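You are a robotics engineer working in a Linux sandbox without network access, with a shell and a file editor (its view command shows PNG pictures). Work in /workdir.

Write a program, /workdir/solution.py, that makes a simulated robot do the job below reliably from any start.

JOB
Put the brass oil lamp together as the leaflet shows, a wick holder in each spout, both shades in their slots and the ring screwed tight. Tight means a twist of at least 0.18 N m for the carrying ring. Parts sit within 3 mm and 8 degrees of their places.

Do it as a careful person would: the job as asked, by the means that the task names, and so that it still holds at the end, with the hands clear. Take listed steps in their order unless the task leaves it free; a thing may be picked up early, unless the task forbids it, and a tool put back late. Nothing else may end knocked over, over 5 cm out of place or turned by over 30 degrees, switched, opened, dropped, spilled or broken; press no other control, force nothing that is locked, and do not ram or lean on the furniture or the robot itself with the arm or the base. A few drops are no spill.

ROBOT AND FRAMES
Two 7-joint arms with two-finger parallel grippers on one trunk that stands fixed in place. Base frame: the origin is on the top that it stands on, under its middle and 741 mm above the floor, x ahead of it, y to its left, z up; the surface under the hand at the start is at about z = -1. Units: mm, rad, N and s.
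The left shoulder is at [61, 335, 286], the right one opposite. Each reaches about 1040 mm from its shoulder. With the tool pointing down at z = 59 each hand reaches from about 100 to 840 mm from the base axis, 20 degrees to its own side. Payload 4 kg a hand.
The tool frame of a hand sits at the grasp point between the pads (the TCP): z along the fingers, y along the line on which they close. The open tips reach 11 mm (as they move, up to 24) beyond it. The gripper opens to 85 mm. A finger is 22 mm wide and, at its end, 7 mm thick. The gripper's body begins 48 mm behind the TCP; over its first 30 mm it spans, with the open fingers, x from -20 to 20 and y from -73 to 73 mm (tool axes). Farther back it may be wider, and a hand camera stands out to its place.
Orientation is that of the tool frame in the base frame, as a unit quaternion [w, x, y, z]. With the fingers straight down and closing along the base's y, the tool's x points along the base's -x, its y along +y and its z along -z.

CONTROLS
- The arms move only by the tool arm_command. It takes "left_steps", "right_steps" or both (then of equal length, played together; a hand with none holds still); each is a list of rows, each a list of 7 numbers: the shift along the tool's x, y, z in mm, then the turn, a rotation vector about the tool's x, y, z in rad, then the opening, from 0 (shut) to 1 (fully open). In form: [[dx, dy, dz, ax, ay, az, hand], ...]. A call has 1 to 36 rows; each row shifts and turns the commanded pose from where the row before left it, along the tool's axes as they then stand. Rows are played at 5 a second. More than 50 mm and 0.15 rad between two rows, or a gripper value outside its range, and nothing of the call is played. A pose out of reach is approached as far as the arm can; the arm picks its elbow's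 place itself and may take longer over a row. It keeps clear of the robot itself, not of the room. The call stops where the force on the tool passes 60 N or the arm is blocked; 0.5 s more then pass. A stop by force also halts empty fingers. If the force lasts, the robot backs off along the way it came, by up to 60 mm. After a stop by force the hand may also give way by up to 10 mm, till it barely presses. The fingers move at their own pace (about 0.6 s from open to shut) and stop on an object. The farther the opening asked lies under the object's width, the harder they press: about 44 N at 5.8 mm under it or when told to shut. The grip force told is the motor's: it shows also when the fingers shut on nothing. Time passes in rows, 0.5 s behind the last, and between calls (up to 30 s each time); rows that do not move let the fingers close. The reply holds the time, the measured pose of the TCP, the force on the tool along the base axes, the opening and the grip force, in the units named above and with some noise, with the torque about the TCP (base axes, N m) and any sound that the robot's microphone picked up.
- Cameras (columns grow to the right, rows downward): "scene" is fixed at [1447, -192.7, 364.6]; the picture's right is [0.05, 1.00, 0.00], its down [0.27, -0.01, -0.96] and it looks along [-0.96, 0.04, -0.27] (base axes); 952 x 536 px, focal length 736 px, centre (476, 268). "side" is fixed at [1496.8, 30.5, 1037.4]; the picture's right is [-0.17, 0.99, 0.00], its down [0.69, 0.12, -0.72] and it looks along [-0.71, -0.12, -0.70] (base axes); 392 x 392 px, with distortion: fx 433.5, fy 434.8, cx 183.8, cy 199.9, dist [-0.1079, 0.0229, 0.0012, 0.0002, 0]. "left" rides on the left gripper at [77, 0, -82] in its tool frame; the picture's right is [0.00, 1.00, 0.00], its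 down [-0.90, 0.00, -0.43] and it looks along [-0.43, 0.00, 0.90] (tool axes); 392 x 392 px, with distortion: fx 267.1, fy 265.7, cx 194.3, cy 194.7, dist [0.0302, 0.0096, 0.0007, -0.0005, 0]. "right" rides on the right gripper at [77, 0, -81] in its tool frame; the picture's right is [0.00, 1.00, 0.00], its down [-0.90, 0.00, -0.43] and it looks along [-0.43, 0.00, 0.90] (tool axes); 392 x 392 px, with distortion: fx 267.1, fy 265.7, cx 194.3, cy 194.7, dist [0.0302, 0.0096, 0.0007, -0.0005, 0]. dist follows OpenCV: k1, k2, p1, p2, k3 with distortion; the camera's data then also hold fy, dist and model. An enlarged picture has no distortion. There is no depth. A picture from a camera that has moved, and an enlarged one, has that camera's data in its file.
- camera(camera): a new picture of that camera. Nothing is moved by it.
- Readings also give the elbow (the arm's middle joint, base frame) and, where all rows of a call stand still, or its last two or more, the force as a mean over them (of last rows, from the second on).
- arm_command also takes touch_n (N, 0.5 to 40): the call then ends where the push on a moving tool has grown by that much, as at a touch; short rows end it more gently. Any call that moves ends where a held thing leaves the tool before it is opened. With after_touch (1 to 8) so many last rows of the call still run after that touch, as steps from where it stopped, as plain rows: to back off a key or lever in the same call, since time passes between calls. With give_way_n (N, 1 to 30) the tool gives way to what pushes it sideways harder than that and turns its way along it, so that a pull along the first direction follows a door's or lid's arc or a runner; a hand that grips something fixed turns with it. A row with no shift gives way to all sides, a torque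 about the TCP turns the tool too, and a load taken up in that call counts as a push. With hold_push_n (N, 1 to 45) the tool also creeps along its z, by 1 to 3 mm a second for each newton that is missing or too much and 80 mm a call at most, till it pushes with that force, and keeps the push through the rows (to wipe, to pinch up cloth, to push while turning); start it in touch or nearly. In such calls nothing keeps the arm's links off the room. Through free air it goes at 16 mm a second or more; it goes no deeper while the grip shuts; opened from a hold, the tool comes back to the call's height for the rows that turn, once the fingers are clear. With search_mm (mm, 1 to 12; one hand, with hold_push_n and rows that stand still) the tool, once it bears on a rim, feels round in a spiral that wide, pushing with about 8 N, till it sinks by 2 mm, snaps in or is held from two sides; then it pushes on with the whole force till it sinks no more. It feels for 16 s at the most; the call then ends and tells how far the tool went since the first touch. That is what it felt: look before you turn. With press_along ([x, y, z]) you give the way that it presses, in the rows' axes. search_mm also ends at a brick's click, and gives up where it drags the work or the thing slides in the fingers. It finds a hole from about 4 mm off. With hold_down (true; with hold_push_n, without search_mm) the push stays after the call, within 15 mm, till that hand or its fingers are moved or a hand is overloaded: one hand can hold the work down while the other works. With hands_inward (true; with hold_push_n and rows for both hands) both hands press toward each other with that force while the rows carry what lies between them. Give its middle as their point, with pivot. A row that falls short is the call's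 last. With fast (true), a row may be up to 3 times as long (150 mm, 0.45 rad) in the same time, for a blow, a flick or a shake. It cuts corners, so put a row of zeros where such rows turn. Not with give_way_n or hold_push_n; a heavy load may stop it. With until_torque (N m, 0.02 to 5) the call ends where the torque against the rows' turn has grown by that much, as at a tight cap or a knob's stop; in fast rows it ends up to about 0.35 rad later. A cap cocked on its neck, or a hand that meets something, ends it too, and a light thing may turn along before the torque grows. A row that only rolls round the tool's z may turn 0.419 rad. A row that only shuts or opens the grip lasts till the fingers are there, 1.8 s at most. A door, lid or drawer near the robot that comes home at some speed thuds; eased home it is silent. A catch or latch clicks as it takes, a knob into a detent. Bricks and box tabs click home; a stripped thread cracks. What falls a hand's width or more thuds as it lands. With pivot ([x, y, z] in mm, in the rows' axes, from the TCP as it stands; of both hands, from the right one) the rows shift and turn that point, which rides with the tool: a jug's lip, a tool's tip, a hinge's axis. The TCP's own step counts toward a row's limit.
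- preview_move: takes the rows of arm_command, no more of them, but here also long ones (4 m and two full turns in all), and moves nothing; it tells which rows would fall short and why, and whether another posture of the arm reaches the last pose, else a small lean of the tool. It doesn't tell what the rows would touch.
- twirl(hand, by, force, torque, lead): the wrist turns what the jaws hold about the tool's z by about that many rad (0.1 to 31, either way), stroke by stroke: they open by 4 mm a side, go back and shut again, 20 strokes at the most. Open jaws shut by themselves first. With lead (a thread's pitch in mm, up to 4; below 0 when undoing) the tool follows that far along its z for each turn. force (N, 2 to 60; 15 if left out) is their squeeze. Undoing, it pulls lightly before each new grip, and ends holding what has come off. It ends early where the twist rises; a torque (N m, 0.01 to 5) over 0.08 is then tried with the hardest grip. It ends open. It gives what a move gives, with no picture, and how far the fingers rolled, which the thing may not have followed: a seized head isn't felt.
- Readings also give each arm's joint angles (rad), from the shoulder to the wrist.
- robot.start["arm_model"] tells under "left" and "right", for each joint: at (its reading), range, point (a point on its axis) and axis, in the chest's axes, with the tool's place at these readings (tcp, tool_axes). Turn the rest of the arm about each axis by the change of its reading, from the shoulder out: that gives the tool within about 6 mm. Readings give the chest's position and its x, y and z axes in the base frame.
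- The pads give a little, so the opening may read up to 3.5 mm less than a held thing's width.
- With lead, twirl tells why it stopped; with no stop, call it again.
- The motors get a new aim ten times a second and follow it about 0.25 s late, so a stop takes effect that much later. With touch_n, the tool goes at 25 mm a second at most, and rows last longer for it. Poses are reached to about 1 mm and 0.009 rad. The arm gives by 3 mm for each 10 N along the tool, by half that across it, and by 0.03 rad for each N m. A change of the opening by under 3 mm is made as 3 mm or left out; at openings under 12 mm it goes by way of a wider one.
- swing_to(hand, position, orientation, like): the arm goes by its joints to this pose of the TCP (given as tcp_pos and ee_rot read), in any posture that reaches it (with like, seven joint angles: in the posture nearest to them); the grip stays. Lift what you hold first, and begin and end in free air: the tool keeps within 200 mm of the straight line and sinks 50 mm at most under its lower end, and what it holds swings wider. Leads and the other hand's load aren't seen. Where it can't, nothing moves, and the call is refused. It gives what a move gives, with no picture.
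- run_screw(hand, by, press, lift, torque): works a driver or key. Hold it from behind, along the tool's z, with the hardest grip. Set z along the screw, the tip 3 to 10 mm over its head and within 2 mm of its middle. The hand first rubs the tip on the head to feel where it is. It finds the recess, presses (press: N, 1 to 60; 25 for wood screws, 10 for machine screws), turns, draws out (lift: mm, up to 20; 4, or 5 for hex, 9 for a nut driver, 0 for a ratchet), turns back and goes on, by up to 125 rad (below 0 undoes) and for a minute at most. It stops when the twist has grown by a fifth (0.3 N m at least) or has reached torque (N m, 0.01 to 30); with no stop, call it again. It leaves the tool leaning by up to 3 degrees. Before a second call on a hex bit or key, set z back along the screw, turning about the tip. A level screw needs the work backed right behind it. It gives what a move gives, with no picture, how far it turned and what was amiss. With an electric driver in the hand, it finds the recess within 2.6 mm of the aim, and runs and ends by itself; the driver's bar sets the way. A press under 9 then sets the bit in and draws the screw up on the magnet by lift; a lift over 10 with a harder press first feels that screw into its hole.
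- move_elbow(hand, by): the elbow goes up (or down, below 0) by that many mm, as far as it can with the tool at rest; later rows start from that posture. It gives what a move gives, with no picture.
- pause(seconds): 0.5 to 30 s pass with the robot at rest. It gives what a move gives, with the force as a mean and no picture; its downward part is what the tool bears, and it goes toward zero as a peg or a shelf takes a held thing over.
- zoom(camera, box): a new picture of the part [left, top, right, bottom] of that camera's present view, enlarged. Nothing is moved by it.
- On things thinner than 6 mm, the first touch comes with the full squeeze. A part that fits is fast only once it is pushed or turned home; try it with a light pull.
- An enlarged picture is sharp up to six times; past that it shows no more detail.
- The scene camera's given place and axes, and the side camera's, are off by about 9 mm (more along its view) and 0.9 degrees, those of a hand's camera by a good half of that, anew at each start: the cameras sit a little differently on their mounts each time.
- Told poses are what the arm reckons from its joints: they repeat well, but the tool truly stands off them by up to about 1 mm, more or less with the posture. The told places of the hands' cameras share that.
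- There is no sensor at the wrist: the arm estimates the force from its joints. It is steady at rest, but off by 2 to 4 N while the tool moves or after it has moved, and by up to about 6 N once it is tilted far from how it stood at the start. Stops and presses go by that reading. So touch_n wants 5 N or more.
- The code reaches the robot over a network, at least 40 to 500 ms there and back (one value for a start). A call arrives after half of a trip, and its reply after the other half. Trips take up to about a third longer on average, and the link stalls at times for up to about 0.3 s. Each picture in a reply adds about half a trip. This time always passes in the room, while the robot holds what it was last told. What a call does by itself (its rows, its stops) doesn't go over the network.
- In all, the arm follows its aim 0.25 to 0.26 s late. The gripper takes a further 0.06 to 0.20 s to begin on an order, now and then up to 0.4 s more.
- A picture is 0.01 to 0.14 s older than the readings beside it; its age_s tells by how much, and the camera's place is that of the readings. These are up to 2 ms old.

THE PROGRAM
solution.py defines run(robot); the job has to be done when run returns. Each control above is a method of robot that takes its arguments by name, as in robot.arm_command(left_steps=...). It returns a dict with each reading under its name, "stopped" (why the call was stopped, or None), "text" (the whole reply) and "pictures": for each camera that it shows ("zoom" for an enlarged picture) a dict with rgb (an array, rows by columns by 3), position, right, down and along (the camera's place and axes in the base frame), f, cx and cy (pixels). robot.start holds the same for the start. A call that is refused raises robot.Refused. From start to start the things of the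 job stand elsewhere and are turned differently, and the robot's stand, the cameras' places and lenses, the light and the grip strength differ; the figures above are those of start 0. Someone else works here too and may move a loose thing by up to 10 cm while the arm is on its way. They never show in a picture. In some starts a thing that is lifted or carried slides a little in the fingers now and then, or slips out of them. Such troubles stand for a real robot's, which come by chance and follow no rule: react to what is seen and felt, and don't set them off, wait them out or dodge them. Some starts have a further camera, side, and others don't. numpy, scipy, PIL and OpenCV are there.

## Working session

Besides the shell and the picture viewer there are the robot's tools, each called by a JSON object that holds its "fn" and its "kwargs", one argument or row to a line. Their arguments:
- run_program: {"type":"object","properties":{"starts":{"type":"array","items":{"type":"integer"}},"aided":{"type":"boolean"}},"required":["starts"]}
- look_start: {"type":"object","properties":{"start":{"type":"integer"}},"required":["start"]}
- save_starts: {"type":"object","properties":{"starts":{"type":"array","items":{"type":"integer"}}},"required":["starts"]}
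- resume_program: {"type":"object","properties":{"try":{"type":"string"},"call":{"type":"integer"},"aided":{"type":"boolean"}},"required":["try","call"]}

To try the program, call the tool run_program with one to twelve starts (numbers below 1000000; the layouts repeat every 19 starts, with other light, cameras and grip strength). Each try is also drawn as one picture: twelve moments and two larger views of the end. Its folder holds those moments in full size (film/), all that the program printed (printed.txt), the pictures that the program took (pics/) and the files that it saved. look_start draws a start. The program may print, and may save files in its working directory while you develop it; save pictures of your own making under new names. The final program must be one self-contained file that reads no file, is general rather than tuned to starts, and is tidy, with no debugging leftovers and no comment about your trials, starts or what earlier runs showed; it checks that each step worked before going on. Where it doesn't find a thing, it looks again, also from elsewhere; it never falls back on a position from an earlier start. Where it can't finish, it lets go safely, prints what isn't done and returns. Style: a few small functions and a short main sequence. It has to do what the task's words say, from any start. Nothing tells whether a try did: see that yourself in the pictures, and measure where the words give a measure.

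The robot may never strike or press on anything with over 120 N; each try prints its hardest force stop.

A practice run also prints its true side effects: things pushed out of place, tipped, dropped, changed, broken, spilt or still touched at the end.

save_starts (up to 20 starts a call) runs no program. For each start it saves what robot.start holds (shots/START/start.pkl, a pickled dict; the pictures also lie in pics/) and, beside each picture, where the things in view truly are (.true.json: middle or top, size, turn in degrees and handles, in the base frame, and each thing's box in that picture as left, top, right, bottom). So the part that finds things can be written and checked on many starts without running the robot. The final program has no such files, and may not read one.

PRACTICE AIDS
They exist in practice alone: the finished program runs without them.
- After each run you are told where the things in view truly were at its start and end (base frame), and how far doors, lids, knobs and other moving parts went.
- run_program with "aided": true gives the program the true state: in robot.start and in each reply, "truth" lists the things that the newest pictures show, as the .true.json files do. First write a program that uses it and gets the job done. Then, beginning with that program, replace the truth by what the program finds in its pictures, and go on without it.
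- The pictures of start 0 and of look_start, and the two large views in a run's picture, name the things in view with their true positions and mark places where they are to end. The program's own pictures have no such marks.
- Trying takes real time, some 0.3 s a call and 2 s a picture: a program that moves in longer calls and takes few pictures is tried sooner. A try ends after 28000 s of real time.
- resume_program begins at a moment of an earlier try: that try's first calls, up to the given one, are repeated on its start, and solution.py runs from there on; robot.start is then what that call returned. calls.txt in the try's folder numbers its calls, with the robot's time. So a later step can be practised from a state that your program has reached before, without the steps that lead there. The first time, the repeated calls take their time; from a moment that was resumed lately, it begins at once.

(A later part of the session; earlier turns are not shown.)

```bash
cd /workdir; cat src/2_vision.py
```

```text
# ---------------------------------------------------------------- pictures

class Picture:
    """An undistorted picture from a camera at `eye`; screens are (shape, pose) pairs that may hide things."""

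    def __init__(self, data, eye, screens=()):
        self.rgb = np.asarray(data["rgb"], np.float32)
        self.eye, self.screens = eye, list(screens)
        self.f, self.centre = data["f"], np.array([data["cx"], data["cy"]]) - 0.5
        self.size = np.array(self.rgb.shape[1::-1])
        self.tones = cv2.GaussianBlur(np.sqrt(self.rgb + 4), (0, 0), 0.9)

    def project(self, points):
        local = apply(inv(self.eye), points)
        return self.centre + self.f * local[..., :2] / np.maximum(local[..., 2:], 5)

    def holds(self, pixels, border=0):
        return ((pixels >= border) & (pixels <= self.size - 1 - border)).all(-1)

    def scale_at(self, point):
        """Pixels to the mm."""
        return self.f / max(apply(inv(self.eye), point)[2], 5)

    def point_at(self, pixel, height):
        ray = self.eye[:3, :3] @ [*(pixel - self.centre) / self.f, 1]
        return self.eye[:3, 3] + ray * (height - self.eye[2, 3]) / min(ray[2], -0.01)

    def part_ahead(self, piece):
        """What lies ahead of the camera of a convex piece."""
        depths = apply(inv(self.eye), piece)[:, 2:] - 5
        ahead = depths[:, 0] > 0
        shares = depths[ahead, None] / (depths[ahead, None] - depths[~ahead])
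        cuts = piece[ahead, None] + shares * (piece[~ahead] - piece[ahead, None])
        return np.vstack([piece[ahead], cuts.reshape(-1, 3)])

    def mask(self, solids):
        """The pixels that these (shape, pose) pairs cover."""
        mask = np.zeros(self.rgb.shape[:2], np.uint8)
        for shape, T in solids:
            pieces = [self.part_ahead(apply(T, piece)) for piece in shape.pieces]
            fill(mask, [self.project(piece) for piece in pieces if len(piece)])
        return mask > 0

    @cached_property
    def colours(self):
        """Masks of the blue table, brass, wood, and all that is pale."""
        red, green, blue = cv2.GaussianBlur(self.rgb, (0, 0), 0.8).transpose(2, 0, 1)
        table = (blue - red > 0.3 * blue + 6) & (blue > green + 4)
        brass = (green - blue > 0.38 * green + 4) & (red > blue) | (green > 215) & (2 * green - red - blue > 45)
        pale = ~table & ~brass & (green > 90)
        wood = pale & (red - blue > 0.1 * red) & (green - blue > 0.04 * green)
        return SimpleNamespace(table=table, brass=brass, pale=pale, wood=wood)

    def cotton_at(self, T):
        """How much of the wick's white end shows, if a wick holder is at T."""
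        mask = self.mask([(COTTON, T)])
        return self.colours.pale[mask].sum() / max(mask.sum(), 1)

    def edge_field(self, blur):
        """Strength and doubled direction of the edges, so that all clear edges count alike."""
        gy, gx = np.gradient(self.tones, axis=(0, 1))
        xx, xy, yy = (gx * gx).sum(2), (gx * gy).sum(2), (gy * gy).sum(2)
        around = cv2.GaussianBlur(xx + yy, (0, 0), 3)
        return cv2.GaussianBlur(np.dstack([xx - yy, 2 * xy]) / (around + 0.03)[..., None], (0, 0), blur)


def fill(canvas, clouds):
    for cloud in clouds:
        cv2.fillConvexPoly(canvas, cv2.convexHull(np.round(cloud * 16).astype(np.int32)), 1, shift=4)


def sample(image, pixels):
    pixels = pixels.astype(np.float32)
    return cv2.remap(image, pixels[..., 0], pixels[..., 1], cv2.INTER_LINEAR, borderMode=cv2.BORDER_REPLICATE)


def trace(picture, loop, spacing):
    """Points along a closed line in space, with the line's normals in the picture."""
    loop = np.vstack([loop, loop[:1]])
    steps = np.diff(picture.project(loop), axis=0)
    lengths = norm(steps, axis=1) + 1e-9
    ends = np.cumsum(lengths)
    at = np.arange(spacing / 2, ends[-1], spacing)
    i = np.searchsorted(ends, at)
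    points = loop[i + 1] - (loop[i + 1] - loop[i]) * ((ends[i] - at) / lengths[i])[:, None]
    return points, steps[i, ::-1] * [1, -1] / lengths[i, None]


def outline(picture, shape, T, screens, spacing=5):
    """The points of the shape's edges that the picture can show past the screens, with their normals."""
    eye, loops = picture.eye[:3, 3], []
    for piece in shape.pieces:
        piece = apply(T, piece)
        loops.append(piece[cv2.convexHull(picture.project(piece).astype(np.float32), returnPoints=False)[:, 0]])
    for rim in shape.rims:
        rim = apply(T, rim)
        if np.cross(rim[1] - rim[0], rim[2] - rim[1]) @ (eye - rim[0]) > 0:
            loops.append(rim)
    points, normals = map(np.vstack, zip(*[trace(picture, loop, spacing) for loop in loops]))
    seen = picture.holds(picture.project(points), 4)
    for solid, at in [(shape, T)] + screens:
        seen[seen] = ~solid.hides(at, points[seen], eye)
    return points[seen], normals[seen]


def edge_offsets(picture, pixels, normals, reach):
    """How far along each normal the best edge lies, and how clear it is (0 to 1)."""
    along = np.arange(-reach - 1, reach + 1.1, 0.5)
    tones = sample(picture.tones, pixels[:, None] + along[:, None] * normals[:, None])
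    slope, along = norm(tones[:, 2:] - tones[:, :-2], axis=2), along[2:-2]
    before, here, after = slope[:, :-2], slope[:, 1:-1], slope[:, 2:]
    peaks = here * ((here >= before) & (here > after))
    best = np.arange(len(pixels)), np.argmax(peaks * np.exp(-(along / reach) ** 2), 1)
    bend = np.minimum(before[best] - 2 * here[best] + after[best], -1e-6)
    offsets = along[best[1]] + np.clip(0.25 * (before[best] - after[best]) / bend, -0.5, 0.5)
    return offsets, np.clip((peaks[best] - 0.08) / 0.2, 0, 1)


class Fit:
    """Lays a shape's edges onto those in the pictures, starting from a guess.

    `spread` tells how far the guess may be off along and about `axes`.
    The result is `pose`, and `quality`: the share of the edges that were found there.
    """

    def __init__(self, shape, guess, pictures, spread, axes=np.eye(3)):
        self.shape, self.guess, self.pictures = shape, guess, pictures
        self.frame, self.spread = pose(apply(guess, shape.middle), axes), np.array(spread, float)
        self.change, self.quality = np.zeros(6), 0.0
        for width in (1.0, 0.3, 0.1):
            self.search(width)
        for reach in (4, 3, 2.5, 2.5, 2.5):
            self.snap(reach)
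        self.pose = self.motion(self.change) @ guess

    def motion(self, change):
        change = change * self.spread
        return self.frame @ pose(change[:3], Rotation.from_rotvec(change[3:], degrees=True).as_matrix()) @ inv(self.frame)

    def edges(self):
        """For each picture: the edge pixels, their normals, how they move with the pose, and weights that favour rare directions."""
        now = self.motion(self.change)
        nudges = [self.motion(self.change + step) @ inv(now) for step in np.eye(6) * 0.01]
        for picture in self.pictures:
            points, normals = outline(picture, self.shape, now @ self.guess, picture.screens)
            if len(points) >= 10:
                pixels = picture.project(points)
                flow = np.stack([picture.project(apply(nudge, points)) - pixels for nudge in nudges], 2) / 0.01
                rarity = 1 / (0.05 + ((normals @ (normals.T @ normals)) * normals).sum(1) / len(normals))
                yield picture, pixels, normals, flow, rarity / rarity.mean()

    def search(self, width):
        trials = RANDOM.normal(size=(1200, 6)) * width * np.linspace(0, 1, 1200)[:, None] ** 0.3
        scores = np.zeros(len(trials))
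        for picture, pixels, normals, flow, rarity in self.edges():
            some = slice(None, None, 1 + len(pixels) // 250)
            (nx, ny), flow = normals[some].T, flow[some]
            field = picture.edge_field(np.clip(0.12 * width * np.sqrt((flow ** 2).sum((1, 2)).mean()), 0.8, 7))
            moved = pixels[some] + (trials @ flow.reshape(-1, 6).T).reshape(len(trials), -1, 2)
            scores += (sample(field, moved) * np.stack([nx * nx - ny * ny, 2 * nx * ny], 1)).sum(2) @ rarity[some]
        self.change += trials[np.argmax(scores * (1 - 0.006 * ((self.change + trials) ** 2).sum(1)))]

    def snap(self, reach):
        system, pull, found = np.eye(6), -self.change, [[0.0]]
        for picture, pixels, normals, flow, rarity in self.edges():
            offsets, clear = edge_offsets(picture, pixels, normals, reach)
            rows = np.einsum("nk,nkd->nd", normals, flow)
            weights = 0.3 * rarity * clear / (1 + (3 * offsets / reach) ** 2)
            system, pull = system + rows.T * weights @ rows, pull + rows.T @ (weights * offsets)
            found.append(rarity * clear * (abs(offsets) < 1.6))
        self.change += np.linalg.solve(system, pull)
        self.quality = np.concatenate(found).mean()


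def best_of(fits):
    return max(fits, key=lambda fit: fit.quality)


def grown(mask, by):
    return cv2.distanceTransform((~mask).astype(np.uint8), cv2.DIST_L2, 5) <= by


def opened(mask, by):
    return grown(~grown(~mask, by), by)


def patches(mask, least):
    """The connected patches of a mask that have at least so many pixels, the largest first."""
    labels, _ = ndimage.label(mask)
    sizes = np.bincount(labels.ravel())
    return [labels == label for label in np.argsort(-sizes) if label and sizes[label] >= least]


def large(mask, least):
    return np.any([np.zeros_like(mask), *patches(mask, least)], axis=0)


def stencil(mask, scale):
    """Weights that sum votes of 1 on the mask and of -1 around it to 1."""
    band = grown(mask, max(3 * scale, 1.5)) & ~mask
    return (mask / max(mask.sum(), 1) - band / max(band.sum(), 1)).astype(np.float32) / 2


class Scene:
    """A picture of the table. `votes` is 1 where a part may be, -1 where none is and 0 where it cannot tell."""

    def __init__(self, picture, table):
        self.picture, self.table = picture, table
        self.scale = picture.scale_at(picture.point_at(picture.size / 2, table))
        self.hidden = grown(np.pad(picture.mask(picture.screens)[1:-1, 1:-1], 1, constant_values=True), 2)
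        bulk = large(opened(picture.colours.pale, 1), 500 * self.scale ** 2)
        ground = large(picture.colours.table | grown(bulk, 1), 130 * self.scale ** 2)
        self.votes = np.where(self.hidden, 0, np.where(opened(~ground, 1), 1, -1)).astype(np.float32)

    def covered_by(self, parts):
        return grown(self.picture.mask([part.solid for part in parts]), 1.5 + 3 * self.scale)

    def lacks(self, part):
        """Whether the bare table shows at the part's place."""
        mask = opened(self.picture.mask([part.solid]), 2)
        bare = self.picture.colours.table & ~self.hidden
        return (self.covered_by([part]) & ~bare).sum() < 0.3 * mask.sum()

    def suspects(self):
        """The patches that have a part's size and lie on the table or on wood."""
        colours = self.picture.colours
        for patch in patches(self.votes > 0, 70 * self.scale ** 2):
            area, around = patch.sum() / self.scale ** 2, grown(patch, 2 + 3 * self.scale) & (self.votes < 0)
            stout = area < 3000 and opened(patch, 5 * self.scale).any()
            if area < 60000 and (stout or colours.brass[patch].sum() > 25 * self.scale ** 2):
                if (colours.table | colours.wood)[around].sum() > 0.5 * around.sum():
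                    yield patch

    def is_cut(self, part):
        return (self.covered_by([part]) & self.hidden).any()

    def place_of(self, patch, height):
        return self.picture.point_at(np.argwhere(patch).mean(0)[::-1], height)

    def slide(self, kind, T, votes, shrink, pixels):
        """Slides the outline of a resting part over the pixels of a patch; gives the best score and the part there."""
        picture, middle = self.picture, apply(T, kind.shape.middle)
        there = shifted(T, picture.point_at(pixels.mean(0) / shrink, middle[2]) - middle)
        clouds = [np.clip(picture.project(apply(there, piece)) * shrink - pixels.mean(0), -90, 90)
                  for piece in kind.shape.pieces]
        half = abs(np.vstack(clouds)).max(0).astype(int) + 5
        mask = np.zeros(2 * half[::-1] + 1, np.uint8)
        fill(mask, [cloud + half for cloud in clouds])
        (left, top), (right, bottom) = pixels.min(0) - half + 100, pixels.max(0) + half + 101
        scores = cv2.matchTemplate(votes[top:bottom, left:right], stencil(mask > 0, 0.8), cv2.TM_CCORR)
        _, score, _, best = cv2.minMaxLoc(scores)
        place = picture.point_at((pixels.min(0) + best + 0.5) / shrink - 0.5, middle[2])
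        return score, Part(kind, shifted(T, place - middle))

    def match(self, kind, guess):
        """Fits a resting part to the picture; gives how well it matches, from 0 to 1, and the part."""
        if lean_of(guess) > 20:
            axes, spread = np.eye(3), (2, 4, 4, 5) if kind is SHADE else (0.3, 1.5, 1.5, 5)
        else:
            axes, spread = guess[:3, :3], (0.3, 3, 1, 4) if kind is SHADE else (0.3, 0.01, 0.01, 5 * (kind.period > 90))
        fit = Fit(kind.shape, guess, [self.picture], (2.5, 2.5, *spread), axes)
        mask = self.picture.mask([(kind.shape, fit.pose)])
        weights = stencil(mask, self.scale)
        agreement = (weights * self.votes).sum() / max(abs(weights * self.votes).sum(), 0.75)
        right_colour = (self.picture.colours.brass[mask].sum() > 0.15 * mask.sum()) != (kind is COLLAR)
        return right_colour * (0.6 * agreement + 0.4 * fit.quality - 0.02 * (lean_of(guess) > 5)), Part(kind, fit.pose)

    def judge(self, part):
        """The best match of a part near its pose, or in one that looks much the same."""
        kind, guesses = part.kind, [part.pose]
        if kind is WICK and lean_of(part.pose) > 20:
            guesses = [max(part.pose, part.pose @ pose(37 * UP) @ turned("y", 180), key=self.picture.cotton_at)]
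        elif kind is SHADE and lean_of(part.pose) < 20:
            plumb = pose(part.middle) @ turned("z", yaw_of(part.pose))
            guesses = [plumb @ turned("x", lean) @ pose(-kind.shape.middle) for lean in (0, 0, 0, -11, -11, 11, 11)]
        match, part = max((self.match(kind, guess) for guess in guesses), key=first)
        if kind is FONT:
            part.pose = max(part.pose, part.pose @ turned("z", 90),
                            key=lambda T: Fit(FONT_HOLE, T, [self.picture], [0.2] * 6).quality)
        return match, part

    def identify(self, patch, kinds):
        """The part that best explains a patch or a good share of it, if any does."""
        shrink = 0.8 / self.scale
        votes = np.pad(cv2.resize(self.votes, None, fx=shrink, fy=shrink, interpolation=cv2.INTER_AREA), (100, 102))
        pixels = (np.argwhere(patch)[::1 + patch.sum() // 300, ::-1] * shrink).astype(int)
        span = norm(np.ptp(pixels, axis=0)) / 0.8
        tried = [max((self.slide(kind, T, votes, shrink, pixels) for T in kind.resting(lean, self.table)), key=first)
                 for kind in kinds if span > 0.7 * kind.shape.radius for lean in kind.leans]
        judged = [self.judge(part) for score, part in tried if score > max(0.4, max(tried, key=first)[0] - 0.25)]
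        found = [(match + 0.3 * self.picture.mask([part.solid])[patch].mean(), part) for match, part in judged
                 if match > 0.66 and (part.kind.shape.radius > 50 or not self.is_cut(part))]
        return max(found, key=first, default=(0, None))[1]

    def strangers(self, known):
        """The patches that the known parts do not account for."""
        covered = self.covered_by(known)
        return [patch for patch in self.suspects() if opened(patch & ~covered, 1).sum() > 70 * self.scale ** 2]

    def parts_in(self, patch, kinds):
        """The parts that make up a patch, taken off one at a time."""
        part = self.identify(patch, kinds)
        if part:
            yield part
            covered = self.covered_by([part]) & patch
            self.votes[covered] = 0
            for rest in patches(opened(patch & ~covered, 1), 70 * self.scale ** 2) if covered.any() else []:
                yield from self.parts_in(rest, kinds)
```

```bash
cd /workdir; cat src/3_hand.py
```

```text
# ---------------------------------------------------------------- hands

FULL_OPENING, SAFE_HEIGHT = 85, 380
SHOULDER, UPPER_ARM, FOREARM, WRIST = np.array([60.0, 330.0, 286.0]), 421, 314, 310


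def attitude(heading, tilt):
    """Fingers down and camera toward the heading, then tilted so that the fingers point that way."""
    return turned("ZYX", [heading, -tilt, 180])


def angles_of(T):
    """The heading and the tilt of a tool."""
    return np.degrees([np.arctan2(T[0, 1], -T[1, 1]), np.arctan2(T[2, 0], -T[2, 2])])


def tip_depth(opening):
    return np.sqrt(57.15 ** 2 - (opening / 2 - 5.1) ** 2) - 32.5


def hand_boxes(opening):
    """The hand as boxes mirrored in y: ranges of x, y and z in the tool frame, and the rounding."""
    y, tip = opening / 2, tip_depth(opening)
    return np.array([[-11, 11, y, y + 6.5, tip - 38, tip, 2],  # pad
                     [-7.5, 7.5, y + 6, y + 13, tip - 45, tip - 6, 2],  # finger
                     [-19.5, 19.5, y + 3, y + 20, tip - 75, tip - 38, 5],  # inner knuckle
                     [-13, 13, y + 10, y + 32, -90, tip - 50, 6],  # outer knuckle
                     [-20, 20, -45, 45, -100, -48, 5],  # palm
                     [-34, 34, -45, 45, -110, -76, 8],  # heel of the palm
                     [-10, 10, 30, 62 + y / 6, -101, tip - 72, 6],  # link
                     [-56, -32, -17, 17, -116, -77, 2],  # plug
                     [66, 99, -22, 22, -111, -77, 10],  # camera
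                     [-38, 38, -45, 45, -240, -96, 15],  # body
                     [0, 75, -46, 46, -165, -110, 10],  # camera mount
                     [-65, 65, -65, 65, -370, -200, 55]])  # wrist


def mirrored(boxes):
    return Shape([box(b[:2], side * b[2:4], b[4:6]) for b in boxes for side in (-1, 1)])


def fingers(opening):
    return mirrored(hand_boxes(opening)[:5])


PAD_STRIPES = mirrored(np.array([[10.98, 11, 42.55, 44.1, -26, 8.3], [10.98, 11, 44.1, 49.15, -26, 8.3]]))
TRUNK = Shape([lathe((54, -5), (51, 55)), box((-100, 53), (-27, 27), (55, 118)),
               np.vstack([circle(20, 100) - [20, 0, 0], circle(20, 700) - [120, 0, 0]])]
              + [piece + SHOULDER * [1, side, 0] for side in (-1, 1)
                 for piece in (lathe((48, 0), (50, 340)), box((-51, 51), (-51, 51), (-5, 8)))])


def rows_through(start, way, opening, stride, swing):
    rows = []
    for here, there in zip([start, *way], way):
        change = inv(here) @ there
        turn = Rotation.from_matrix(change[:3, :3]).as_rotvec()
        count = int(max(norm(change[:3, 3]) / stride, norm(turn) / swing)) + 1
        for i in range(count):
            shift = Rotation.from_rotvec(-turn * i / count).apply(change[:3, 3] / count)
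            rows.append(np.r_[shift, turn / count, opening / FULL_OPENING].tolist())
    return rows


class Hand:
    """One arm with its gripper and camera. `load` is the hold on the part that it carries, if any."""

    def __init__(self, robot, side):
        self.robot, self.side, self.reply = robot, side, robot.start
        self.opening, self.load, self.heard_fall = FULL_OPENING, None, False
        self.outward = 1 if side == "left" else -1
        self.shoulder = SHOULDER * [1, self.outward, 1]
        self.rest = shifted(attitude(30 * self.outward, 0), (380, 560 * self.outward, SAFE_HEIGHT))
        self.lens = robot.start["pictures"][side]
        axes = Rotation.from_matrix(np.array([self.lens[k] for k in ("right", "down", "along")]).T)
        self.mount = inv(self.at) @ pose(self.lens["position"], axes.as_matrix())

    def reading(self, name):
        return np.array(self.reply[f"{self.side}_{name}"])

    @property
    def at(self):
        return pose(self.reading("tcp_pos"), Rotation.from_quat(np.roll(self.reading("ee_rot"), -1)).as_matrix())

    def is_parked(self):
        return norm((self.at - self.rest)[:3, 3]) < 10

    def is_up(self):
        return self.at[2, 3] > SAFE_HEIGHT - 35

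    def wrist_at(self, T):
        return T[:3, 3] - WRIST * T[:3, 2]

    def bearing_at(self, T):
        x, y, _ = self.wrist_at(T) - self.shoulder
        return np.degrees(np.arctan2(y, x))

    def twist_at(self, T):
        return wrapped(angles_of(T)[0] - self.bearing_at(T))

    def elbow_at(self, T):
        """The highest place that the elbow can have with the tool at T."""
        ahead = self.wrist_at(T) - self.shoulder
        along = (UPPER_ARM ** 2 - FOREARM ** 2 + ahead @ ahead) / (2 * norm(ahead))
        ahead /= norm(ahead)
        across = UP - ahead * ahead[2]
        return self.shoulder + along * ahead + np.sqrt(max(UPPER_ARM ** 2 - along ** 2, 0)) * across / norm(across)

    def strain(self, T):
        """How near the arm is to its limits with the tool at T; infinite beyond them."""
        ahead = self.wrist_at(T) - self.shoulder
        bend = np.degrees(np.arccos(np.clip((self.wrist_at(T) - self.elbow_at(T)) @ T[:3, 2] / FOREARM, -1, 1)))
        slack = np.array([UPPER_ARM + FOREARM - 6 - norm(ahead), norm(ahead) - 255, norm(ahead[:2]) - 40,
                          3 * (120 - bend), 3 * (150 - abs(self.bearing_at(T)))])
        return (50 / (slack + 5)).sum() + (self.twist_at(T) / 150) ** 4 if slack.min() > 0 else np.inf

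    def play(self, rows, **manner):
        """Plays the rows and tells whether all of them ran."""
        for begin in range(0, len(rows), 36):
            try:
                self.reply = self.robot.arm_command(**{f"{self.side}_steps": rows[begin:begin + 36]}, **manner)
            except self.robot.Refused:
                return False
            self.heard_fall |= "thud" in self.reply["text"]
            if self.reply["stopped"] or "out of reach" in self.reply["text"]:
                return False
        return True

    def stay(self, count=1, **manner):
        self.play([[0, 0, 0, 0, 0, 0, self.opening / FULL_OPENING]] * count, **manner)

    def roll(self, angle, **manner):
        count = int(abs(angle) / 22) + 1
        return self.play([[0, 0, 0, 0, 0, float(np.radians(angle / count)), self.opening / FULL_OPENING]] * count, **manner)

    def set_opening(self, opening):
        self.opening = float(opening)
        self.stay()

    def go(self, *way, stride=40, swing=0.14, **manner):
        return self.play(rows_through(self.at, way, self.opening, stride, swing), **manner)

    def can_go(self, *way):
        rows = rows_through(self.at, way, self.opening, 1000, 1.6)
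        try:
            return "every row is in reach" in self.robot.preview_move(**{f"{self.side}_steps": rows})["text"]
        except self.robot.Refused:
            return False

    def move(self, *way, **manner):
        if not (self.can_go(*way) and self.go(*way, **manner)):
            raise Setback(f"the {self.side} hand did not get through")

    def settle(self, T):
        """Goes to a pose as exactly as the arm can."""
        self.move(T, stride=15)
        for _ in range(3):
            miss = T[:3, 3] - self.at[:3, 3]
            if abs(miss[:2]).max() > 0.55:
                self.go(shifted(self.at, 0.8 * miss))

    def swing(self, T):
        """Goes by the joints into a posture with the elbow up, and tells whether there was a way."""
        for _ in range(3):
            with contextlib.suppress(self.robot.Refused):
                self.reply = self.robot.swing_to(
                    hand=self.side, position=T[:3, 3].tolist(),
                    orientation=np.roll(Rotation.from_matrix(T[:3, :3]).as_quat(), 1).tolist(),
                    like=[float(np.radians(-self.outward * self.bearing_at(T))), 0, 0, 1.5, 0, 1, 0])
                return True
        return False

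    def raise_elbow(self):
        sag = self.elbow_at(self.at)[2] - self.reading("elbow")[2]
        if sag > 50:
            with contextlib.suppress(self.robot.Refused):
                self.reply = self.robot.move_elbow(hand=self.side, by=float(min(sag, 200)))

    def picture(self, point=None, radius=0):
        """An undistorted picture of the surroundings of a point, or of all that the camera sees."""
        whole = Picture(self.lens, self.at @ self.mount)
        middle, half = whole.size / 2, whole.size[0] / 2
        if point is not None:
            half = np.clip(radius * whole.scale_at(point), half / 6, half)
            middle = np.clip(whole.project(point), half, whole.size - half)
        frame = np.clip(np.r_[middle - half, middle + half], 0, whole.size[0]).tolist()
        data = self.robot.zoom(camera=self.side, box=frame)["pictures"]["zoom"]
        return Picture(data, whole.eye, [(fingers(self.reading("grip_width")), self.at), (TRUNK, pose())])

    def calibrate(self):
        """Finds how the camera really sits, from the stripes on the open pads."""
        pictures = [self.picture(apply(self.at, (11, y, -11)), 33) for y in (-46, 46)]
        for picture in pictures:
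            picture.eye, picture.screens = self.mount, []
        best = Fit(PAD_STRIPES, pose(), pictures, (4, 4, 4, 0.3, 0.3, 0.3))
        for scatter in (5, 2) * 12:
            guess = pose(best.pose[:3, 3] + scatter * RANDOM.normal(size=3))
            best = best_of([best, Fit(PAD_STRIPES, guess, pictures, (2, 2, 2, 0.3, 0.3, 0.3))])
        self.mount = inv(best.pose) @ self.mount
        return best.quality > 0.85
```

```bash
cd /workdir; cat src/4_bench.py
```

```text
# ---------------------------------------------------------------- what stands where

CELL = 5
CELLS = np.mgrid[-300:1100:CELL, -950:550:CELL, 0:1].transpose(1, 2, 3, 0)[:, :, 0].astype(float)
WOOD_HEIGHT, LEAFLET_HEIGHT = 16, 270
LOOKOUTS = {"left": [(400, 100, 0, 20), (210, 190, 35, -5)],
            "right": [(330, -550, -40, 15), (650, -330, 0, 25), (450, -150, 0, 25), (210, -190, 0, -5)]}


class Bench:
    """The table, the loose parts on it, and the lamp as far as it is built."""

    def __init__(self):
        self.table, self.loose, self.foot, self.fitted = -4.0, [], None, {}
        self.free, self.wood = np.zeros((2,) + CELLS.shape[:2], bool)
        self.failed_grasps = []

    @property
    def lamp(self):
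        return [self.foot, *self.fitted.values()] if self.foot else []

    @property
    def open_seats(self):
        return [seat for seat in STEPS if seat not in self.fitted]

    def spare(self, kind):
        return [part for part in self.loose if part.kind is kind]

    def missing(self, kind):
        return kind.count - sum(part.kind is kind for part in self.loose + self.lamp)

    def carrier(self, seat):
        return next(part for part in self.lamp if part.kind is seat.carrier)

    def goal(self, seat):
        return self.carrier(seat).pose @ pose(seat.place)

    def lamp_kind(self):
        """The lamp as one thing to look for."""
        placed = [(part.kind.shape, inv(self.foot.pose) @ part.pose) for part in self.lamp] or [(FOOT.shape, pose())]
        shape = Shape([apply(T, piece) for shape, T in placed for piece in shape.pieces])
        return Kind("lamp", shape, [], period=180)

    def move_lamp(self, change):
        for part in self.lamp:
            part.pose = change @ part.pose

    def note(self, part, picture):
        """Takes in a part that was just seen, in place of what was believed before."""
        if part.kind in KINDS:
            self.loose = [old for old in self.loose if norm((old.middle - part.middle)[:2]) > 12] + [part]
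            if self.missing(part.kind) < 0:
                self.loose.remove(self.spare(part.kind)[0])
        elif self.foot:
            self.move_lamp(nearest_twin(part, self.foot.pose) @ inv(self.foot.pose))
        else:
            self.foot = Part(FOOT, Fit(FOOT.shape, part.pose, [picture], (2, 2, 4, 0.01, 0.01, 5)).pose)
            self.table = self.foot.pose[2, 3]

    def study(self, picture):
        scene = Scene(picture, self.table)
        self.loose = [part for part in self.loose if not scene.lacks(part)]
        for patch in scene.strangers(self.loose + self.lamp):
            for part in scene.parts_in(patch, KINDS + [self.lamp_kind()]):
                self.note(part, picture)

    def chart(self, scene):
        picture = scene.picture
        for layer, mask, height in ((self.free, picture.colours.table, 0), (self.wood, picture.colours.wood, WOOD_HEIGHT)):
            pixels = picture.project(CELLS + (self.table + height) * UP)
            layer |= picture.holds(pixels) & (sample(np.float32(mask & ~scene.hidden), pixels) > 0.5)

    def look_around(self, hand):
        """Takes an overview from where the hand is, and a closer picture of all that is new in it."""
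        scene = Scene(hand.picture(), self.table)
        self.chart(scene)
        self.loose = [part for part in self.loose if not scene.lacks(part)]
        for patch in scene.strangers(self.loose + self.lamp):
            place = scene.place_of(patch, self.table + 15)
            if scene.covered_by(self.loose + self.lamp)[patch].mean() < 0.95 and norm(place) < 1100:
                self.study(hand.picture(place, 125))

    def fixtures(self):
        """Points on the wooden blocks, and on a box around the leaflet: the one large thing that is not the lamp."""
        top = np.zeros(self.free.shape, np.uint8)
        fill(top, [np.argwhere(opened(self.free, 3))[:, ::-1]])
        taken = (top > 0) & ~self.free
        tall = large(opened(taken, 40 / CELL), 25000 / CELL ** 2)
        blocks = grown(opened(taken & self.wood, 1), 2) & taken
        wall = CELLS[tall & grown(~tall, 1)][::2]
        points = [CELLS[blocks] + WOOD_HEIGHT * UP, CELLS[::4, ::4][tall[::4, ::4]] + LEAFLET_HEIGHT * UP]
        return np.vstack(points + [wall + z * UP for z in range(LEAFLET_HEIGHT, 0, -25)]) + self.table * UP


def nearest_twin(part, like):
    """Of the poses that the part may as well be said to have, the one that is turned most like the given."""
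    change = inv(part.pose) @ like
    spin = np.degrees(np.arctan2(change[1, 0] - change[0, 1], change[0, 0] + change[1, 1]))
    return part.pose @ turned("z", 180 * round(spin / 180) if part.kind.period == 180 else spin)


# ---------------------------------------------------------------- planning

TIP_GAP, LEAST_GAP, ROUTE_GAP, JAW_PLAY = 0.7, 1.5, 24, 13


def lowest(boxes, T):
    reach = np.minimum((boxes[:, 0:6:2] + boxes[:, 6:]) * T[2, :3], (boxes[:, 1:6:2] - boxes[:, 6:]) * T[2, :3])
    return T[2, 3] + (reach.sum(1) - boxes[:, 6]).min()


def gap(boxes, T, points):
    """The distance, up to 30, between the points and rounded boxes that are mirrored in y."""
    low, high, rounding = boxes[:, 0:6:2], boxes[:, 1:6:2], boxes[:, 6:]
    local = (points - T[:3, 3]) @ T[:3, :3]
    x, y, z = local.T
    np.abs(y, out=y)
    (x0, _, z0), (x1, y1, z1) = low.min(0) - 30, high.max(0) + 30
    near = local[(y < y1) & (x > x0) & (x < x1) & (z > z0) & (z < z1), None]
    outside = np.maximum(np.maximum(low + rounding - near, near - high + rounding), 0)
    return (np.sqrt(np.einsum("pbk,pbk->pb", outside, outside)) - rounding.T).min(initial=30)


@dataclass(eq=False)
class Hold:
    """A hand's hold on a part; `tool` is the tool's pose in the part's frame."""
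    kind: Kind
    tool: np.ndarray
    width: float
    cost: float = 0


class Room:
    """All that a hand has to keep clear of."""

    def __init__(self, bench, without=None):
        parts = [apply(part.pose, part.kind.shape.skin(5)) for part in bench.loose + bench.lamp if part is not without]
        self.table, self.points = bench.table, np.vstack([bench.fixtures(), TRUNK.skin(15), *parts])
        self.tree = cKDTree(self.points)

    def clearance(self, hand, T, opening, load=None):
        boxes = hand_boxes(opening)
        forearm = np.linspace(hand.wrist_at(T), hand.elbow_at(T), 5)
        gaps = [gap(boxes, T, self.points), lowest(boxes[2:], T) - self.table - 4,
                self.tree.query(forearm, distance_upper_bound=90)[0].min() - 60]
        if load:
            gaps.append(gap(load.kind.shape.bounds, T @ inv(load.tool), self.points))
            gaps.append(lowest(load.kind.shape.bounds, T @ inv(load.tool)) - self.table)
        return min(gaps)

    def effort(self, hand, T, opening, depth=0):
        """How hard it is to take or leave a part with the tool at T; infinite where it cannot be done."""
        if abs(T[2, 1]) > 0.25 or not -52 < angles_of(T)[1] < 72:
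            return np.inf
        hover, lifted, _ = approach(T)
        stops = [T, shifted(T, (depth + 15) * UP), shifted(T, depth / 2 * UP), (hover + lifted) / 2, hover]
        total = max(hand.strain(stop) for stop in (stops[0], stops[1], hover))
        for stop in stops:
            if total < np.inf:
                clearance = self.clearance(hand, stop, opening)
                total += 6 / clearance if clearance > LEAST_GAP else np.inf
        return total

    def obstruction(self, eye, part):
        """How far other things reach into the cone of sight from the eye to a part."""
        shares = np.linspace(0.15, 0.9, 12)
        beside = self.tree.query(part.middle + shares[:, None] * (eye - part.middle))[0]
        return (min(part.kind.shape.radius, 30) * (1 - shares) + 3 - beside).max(initial=0)

    def routes(self, hand, start, end, opening, load=None):
        """Clear ways between two tool poses that go no higher than they have to, the plainest first."""
        shares = np.linspace(0, 1, 31)[:, None]
        angles = Rotation.from_matrix([start[:3, :3], end[:3, :3]]).as_euler("ZYX", degrees=True)
        headings = [hand.bearing_at(T) + hand.twist_at(T) for T in (start, end)]
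        turn, ahead = headings[1] - headings[0], (end - start)[:3, 3] * [1, 1, 0]
        turn = wrapped(turn) if abs(wrapped(turn)) < 30 else turn
        aside = np.cross(UP, ahead) / max(norm(ahead), 1) * np.sin(np.pi * shares)
        at_start, at_end = (self.clearance(hand, T, opening, load) - 0.5 for T in (start, end))
        gaps = np.minimum(np.minimum(at_start + 80 * shares, at_end + 80 * shares[::-1]), ROUTE_GAP)[:, 0]
        for bulge, swing in itertools.product((0, 100, -100, 200, -200), (turn, turn - np.copysign(360, turn))):
            if abs(swing) <= max(abs(turn), 270):
                turns = turned("ZYX", angles[0] + shares * [swing, *wrapped(angles[1] - angles[0])[1:]])
                way = pose(start[:3, 3] + shares * ahead + bulge * aside) @ turns
                way[1:, 2, 3] = min(start[2, 3], end[2, 3]) if load else np.linspace(start, end, 31)[1:, 2, 3]
                way[-1] = end
                if self.lift_clear(hand, way, gaps, opening, load):
                    yield [*way[::3], end]

    def lift_clear(self, hand, way, gaps, opening, load):
        """Lifts the poses of a way, without dips, until each has its gap; tells whether that could be done."""
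        def is_clear(T, least):
            in_reach = hand.strain(T) < np.inf or hand.strain(way[0]) > 8
            return in_reach and self.clearance(hand, T, opening, load) >= least

        for T, least in zip(way[1:-1], gaps[1:-1]):
            while not is_clear(T, least):
                T[2, 3] += 20
                if T[2, 3] > SAFE_HEIGHT + 40:
                    return False
        heights = ndimage.maximum_filter1d(way[:, 2, 3], 5)
        way[:, 2, 3] = np.minimum(np.maximum.accumulate(heights), np.maximum.accumulate(heights[::-1])[::-1])
        way[:, 2, 3] = np.interp(range(len(way)), range(0, len(way), 3), way[::3, 2, 3])
        return all(is_clear(T, min(least, 12)) for T, least in zip(way[1:-1], gaps[1:-1]))


def approach(T):
    """The way in to a part: from behind, along the fingers, and last straight down."""
    lifted = shifted(T, 15 * UP)
    return [lifted @ pose((0, 0, -60)), lifted, T]


def holds(part, table):
    """The holds that a part allows as it rests, each as deep in the fingers as the table lets it be."""
    for grip, tilt in itertools.product(part.kind.grips, range(-180, 180, 5)):
        turn, upright = attitude(grip.heading, tilt), lean_of(part.pose) < 20
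        twin = min(part.kind.twins(part.pose), key=lambda T: abs((T @ turn)[2, 1]) + (T @ turn)[2, 2])
        slant, boxes = angles_of(twin @ turn)[1], hand_boxes(grip.width + 3)
        if not -52 < slant < 72 or upright and (tilt < -20 or tilt % 10 and abs(tilt - grip.tilt) > 10):
            continue
        for bite in range(grip.bite, 2, -1):
            touch = (np.clip(slant / 30, -1, 1) * min(bite - 11, 0), 0, tip_depth(grip.width) - bite)
            tool = pose(grip.height * UP) @ turn @ inv(pose(touch))
            if lowest(boxes, twin @ tool) > table + TIP_GAP and gap(boxes, tool, part.kind.shape.skin(5)) > 0:
                yield Hold(part.kind, tool, grip.width, abs(tilt - grip.tilt) / 10 + (grip.bite - bite) / 10 + grip.cost)
                break


def stations(room, hand, hold, poses, depth=0):
    """The few easiest of these poses of a part, well apart, as (effort, pose) pairs."""
    chosen = []
    rated = [(room.effort(hand, T @ hold.tool, hold.width + JAW_PLAY, depth), T) for T in poses]
    for effort, T in sorted(rated, key=first):
        if effort < np.inf and all(angle_between(T, other) > 25 for _, other in chosen):
            chosen.append((effort, T))
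    return chosen[:5]


@dataclass(eq=False)
class Plan:
    hand: Hand
    hold: Hold
    start: np.ndarray
    goal: np.ndarray


def plans(bench, hands, part, goals, depth, axial):
    """Ways to bring a part to one of the goals in one hold, the easiest first; an axial hold can spin the part."""
    def drawbacks(hand, T):
        failures = sum(norm((T - old)[:3, 3]) < 15 and angle_between(T, old) < 20 for old in bench.failed_grasps)
        hidden = room.obstruction((approach(T)[0] @ hand.mount)[:3, 3], part)
        return 4 * failures + hidden / 2 + angle_between(hand.at, T) / 240

    room, rated = Room(bench, without=part), []
    for hold, hand in itertools.product(holds(part, bench.table), hands):
        ends = stations(room, hand, hold, goals, depth) if lean_of(hold.tool) > 179 or not axial else []
        for taking, start in stations(room, hand, hold, part.kind.twins(part.pose)) if ends else []:
            cost = hold.cost + taking + drawbacks(hand, start @ hold.tool)
            rated += [(cost + leaving + angle_between(start, goal) / 120, Plan(hand, hold, start, goal))
                      for leaving, goal in ends]
    return [plan for _, plan in sorted(rated, key=first)]


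def free_spots(bench, hands, part):
    """Roomy places on the table that both hands can reach, the best first."""
    free = bench.free.copy()
    for other in bench.loose + bench.lamp[:1]:
        free &= norm((CELLS - other.middle)[..., :2], axis=2) > min(other.kind.shape.radius, 100)
    space = ndimage.distance_transform_edt(free)[::4, ::4] * CELL
    rated, spots = [], []
    for spot, around in zip(CELLS[::4, ::4].reshape(-1, 3), space.ravel()):
        if around > part.kind.shape.radius + 5:
            strain = sum(min(hand.strain(shifted(attitude(0, 0), spot + 100 * UP)), 8) for hand in hands)
            rated.append((strain + 200 / around + norm(spot - part.middle) / 200, spot))
    for _, spot in sorted(rated, key=first):
        if all(norm(spot - other) > 70 for other in spots):
            spots.append(spot)
    return spots[:5]
```

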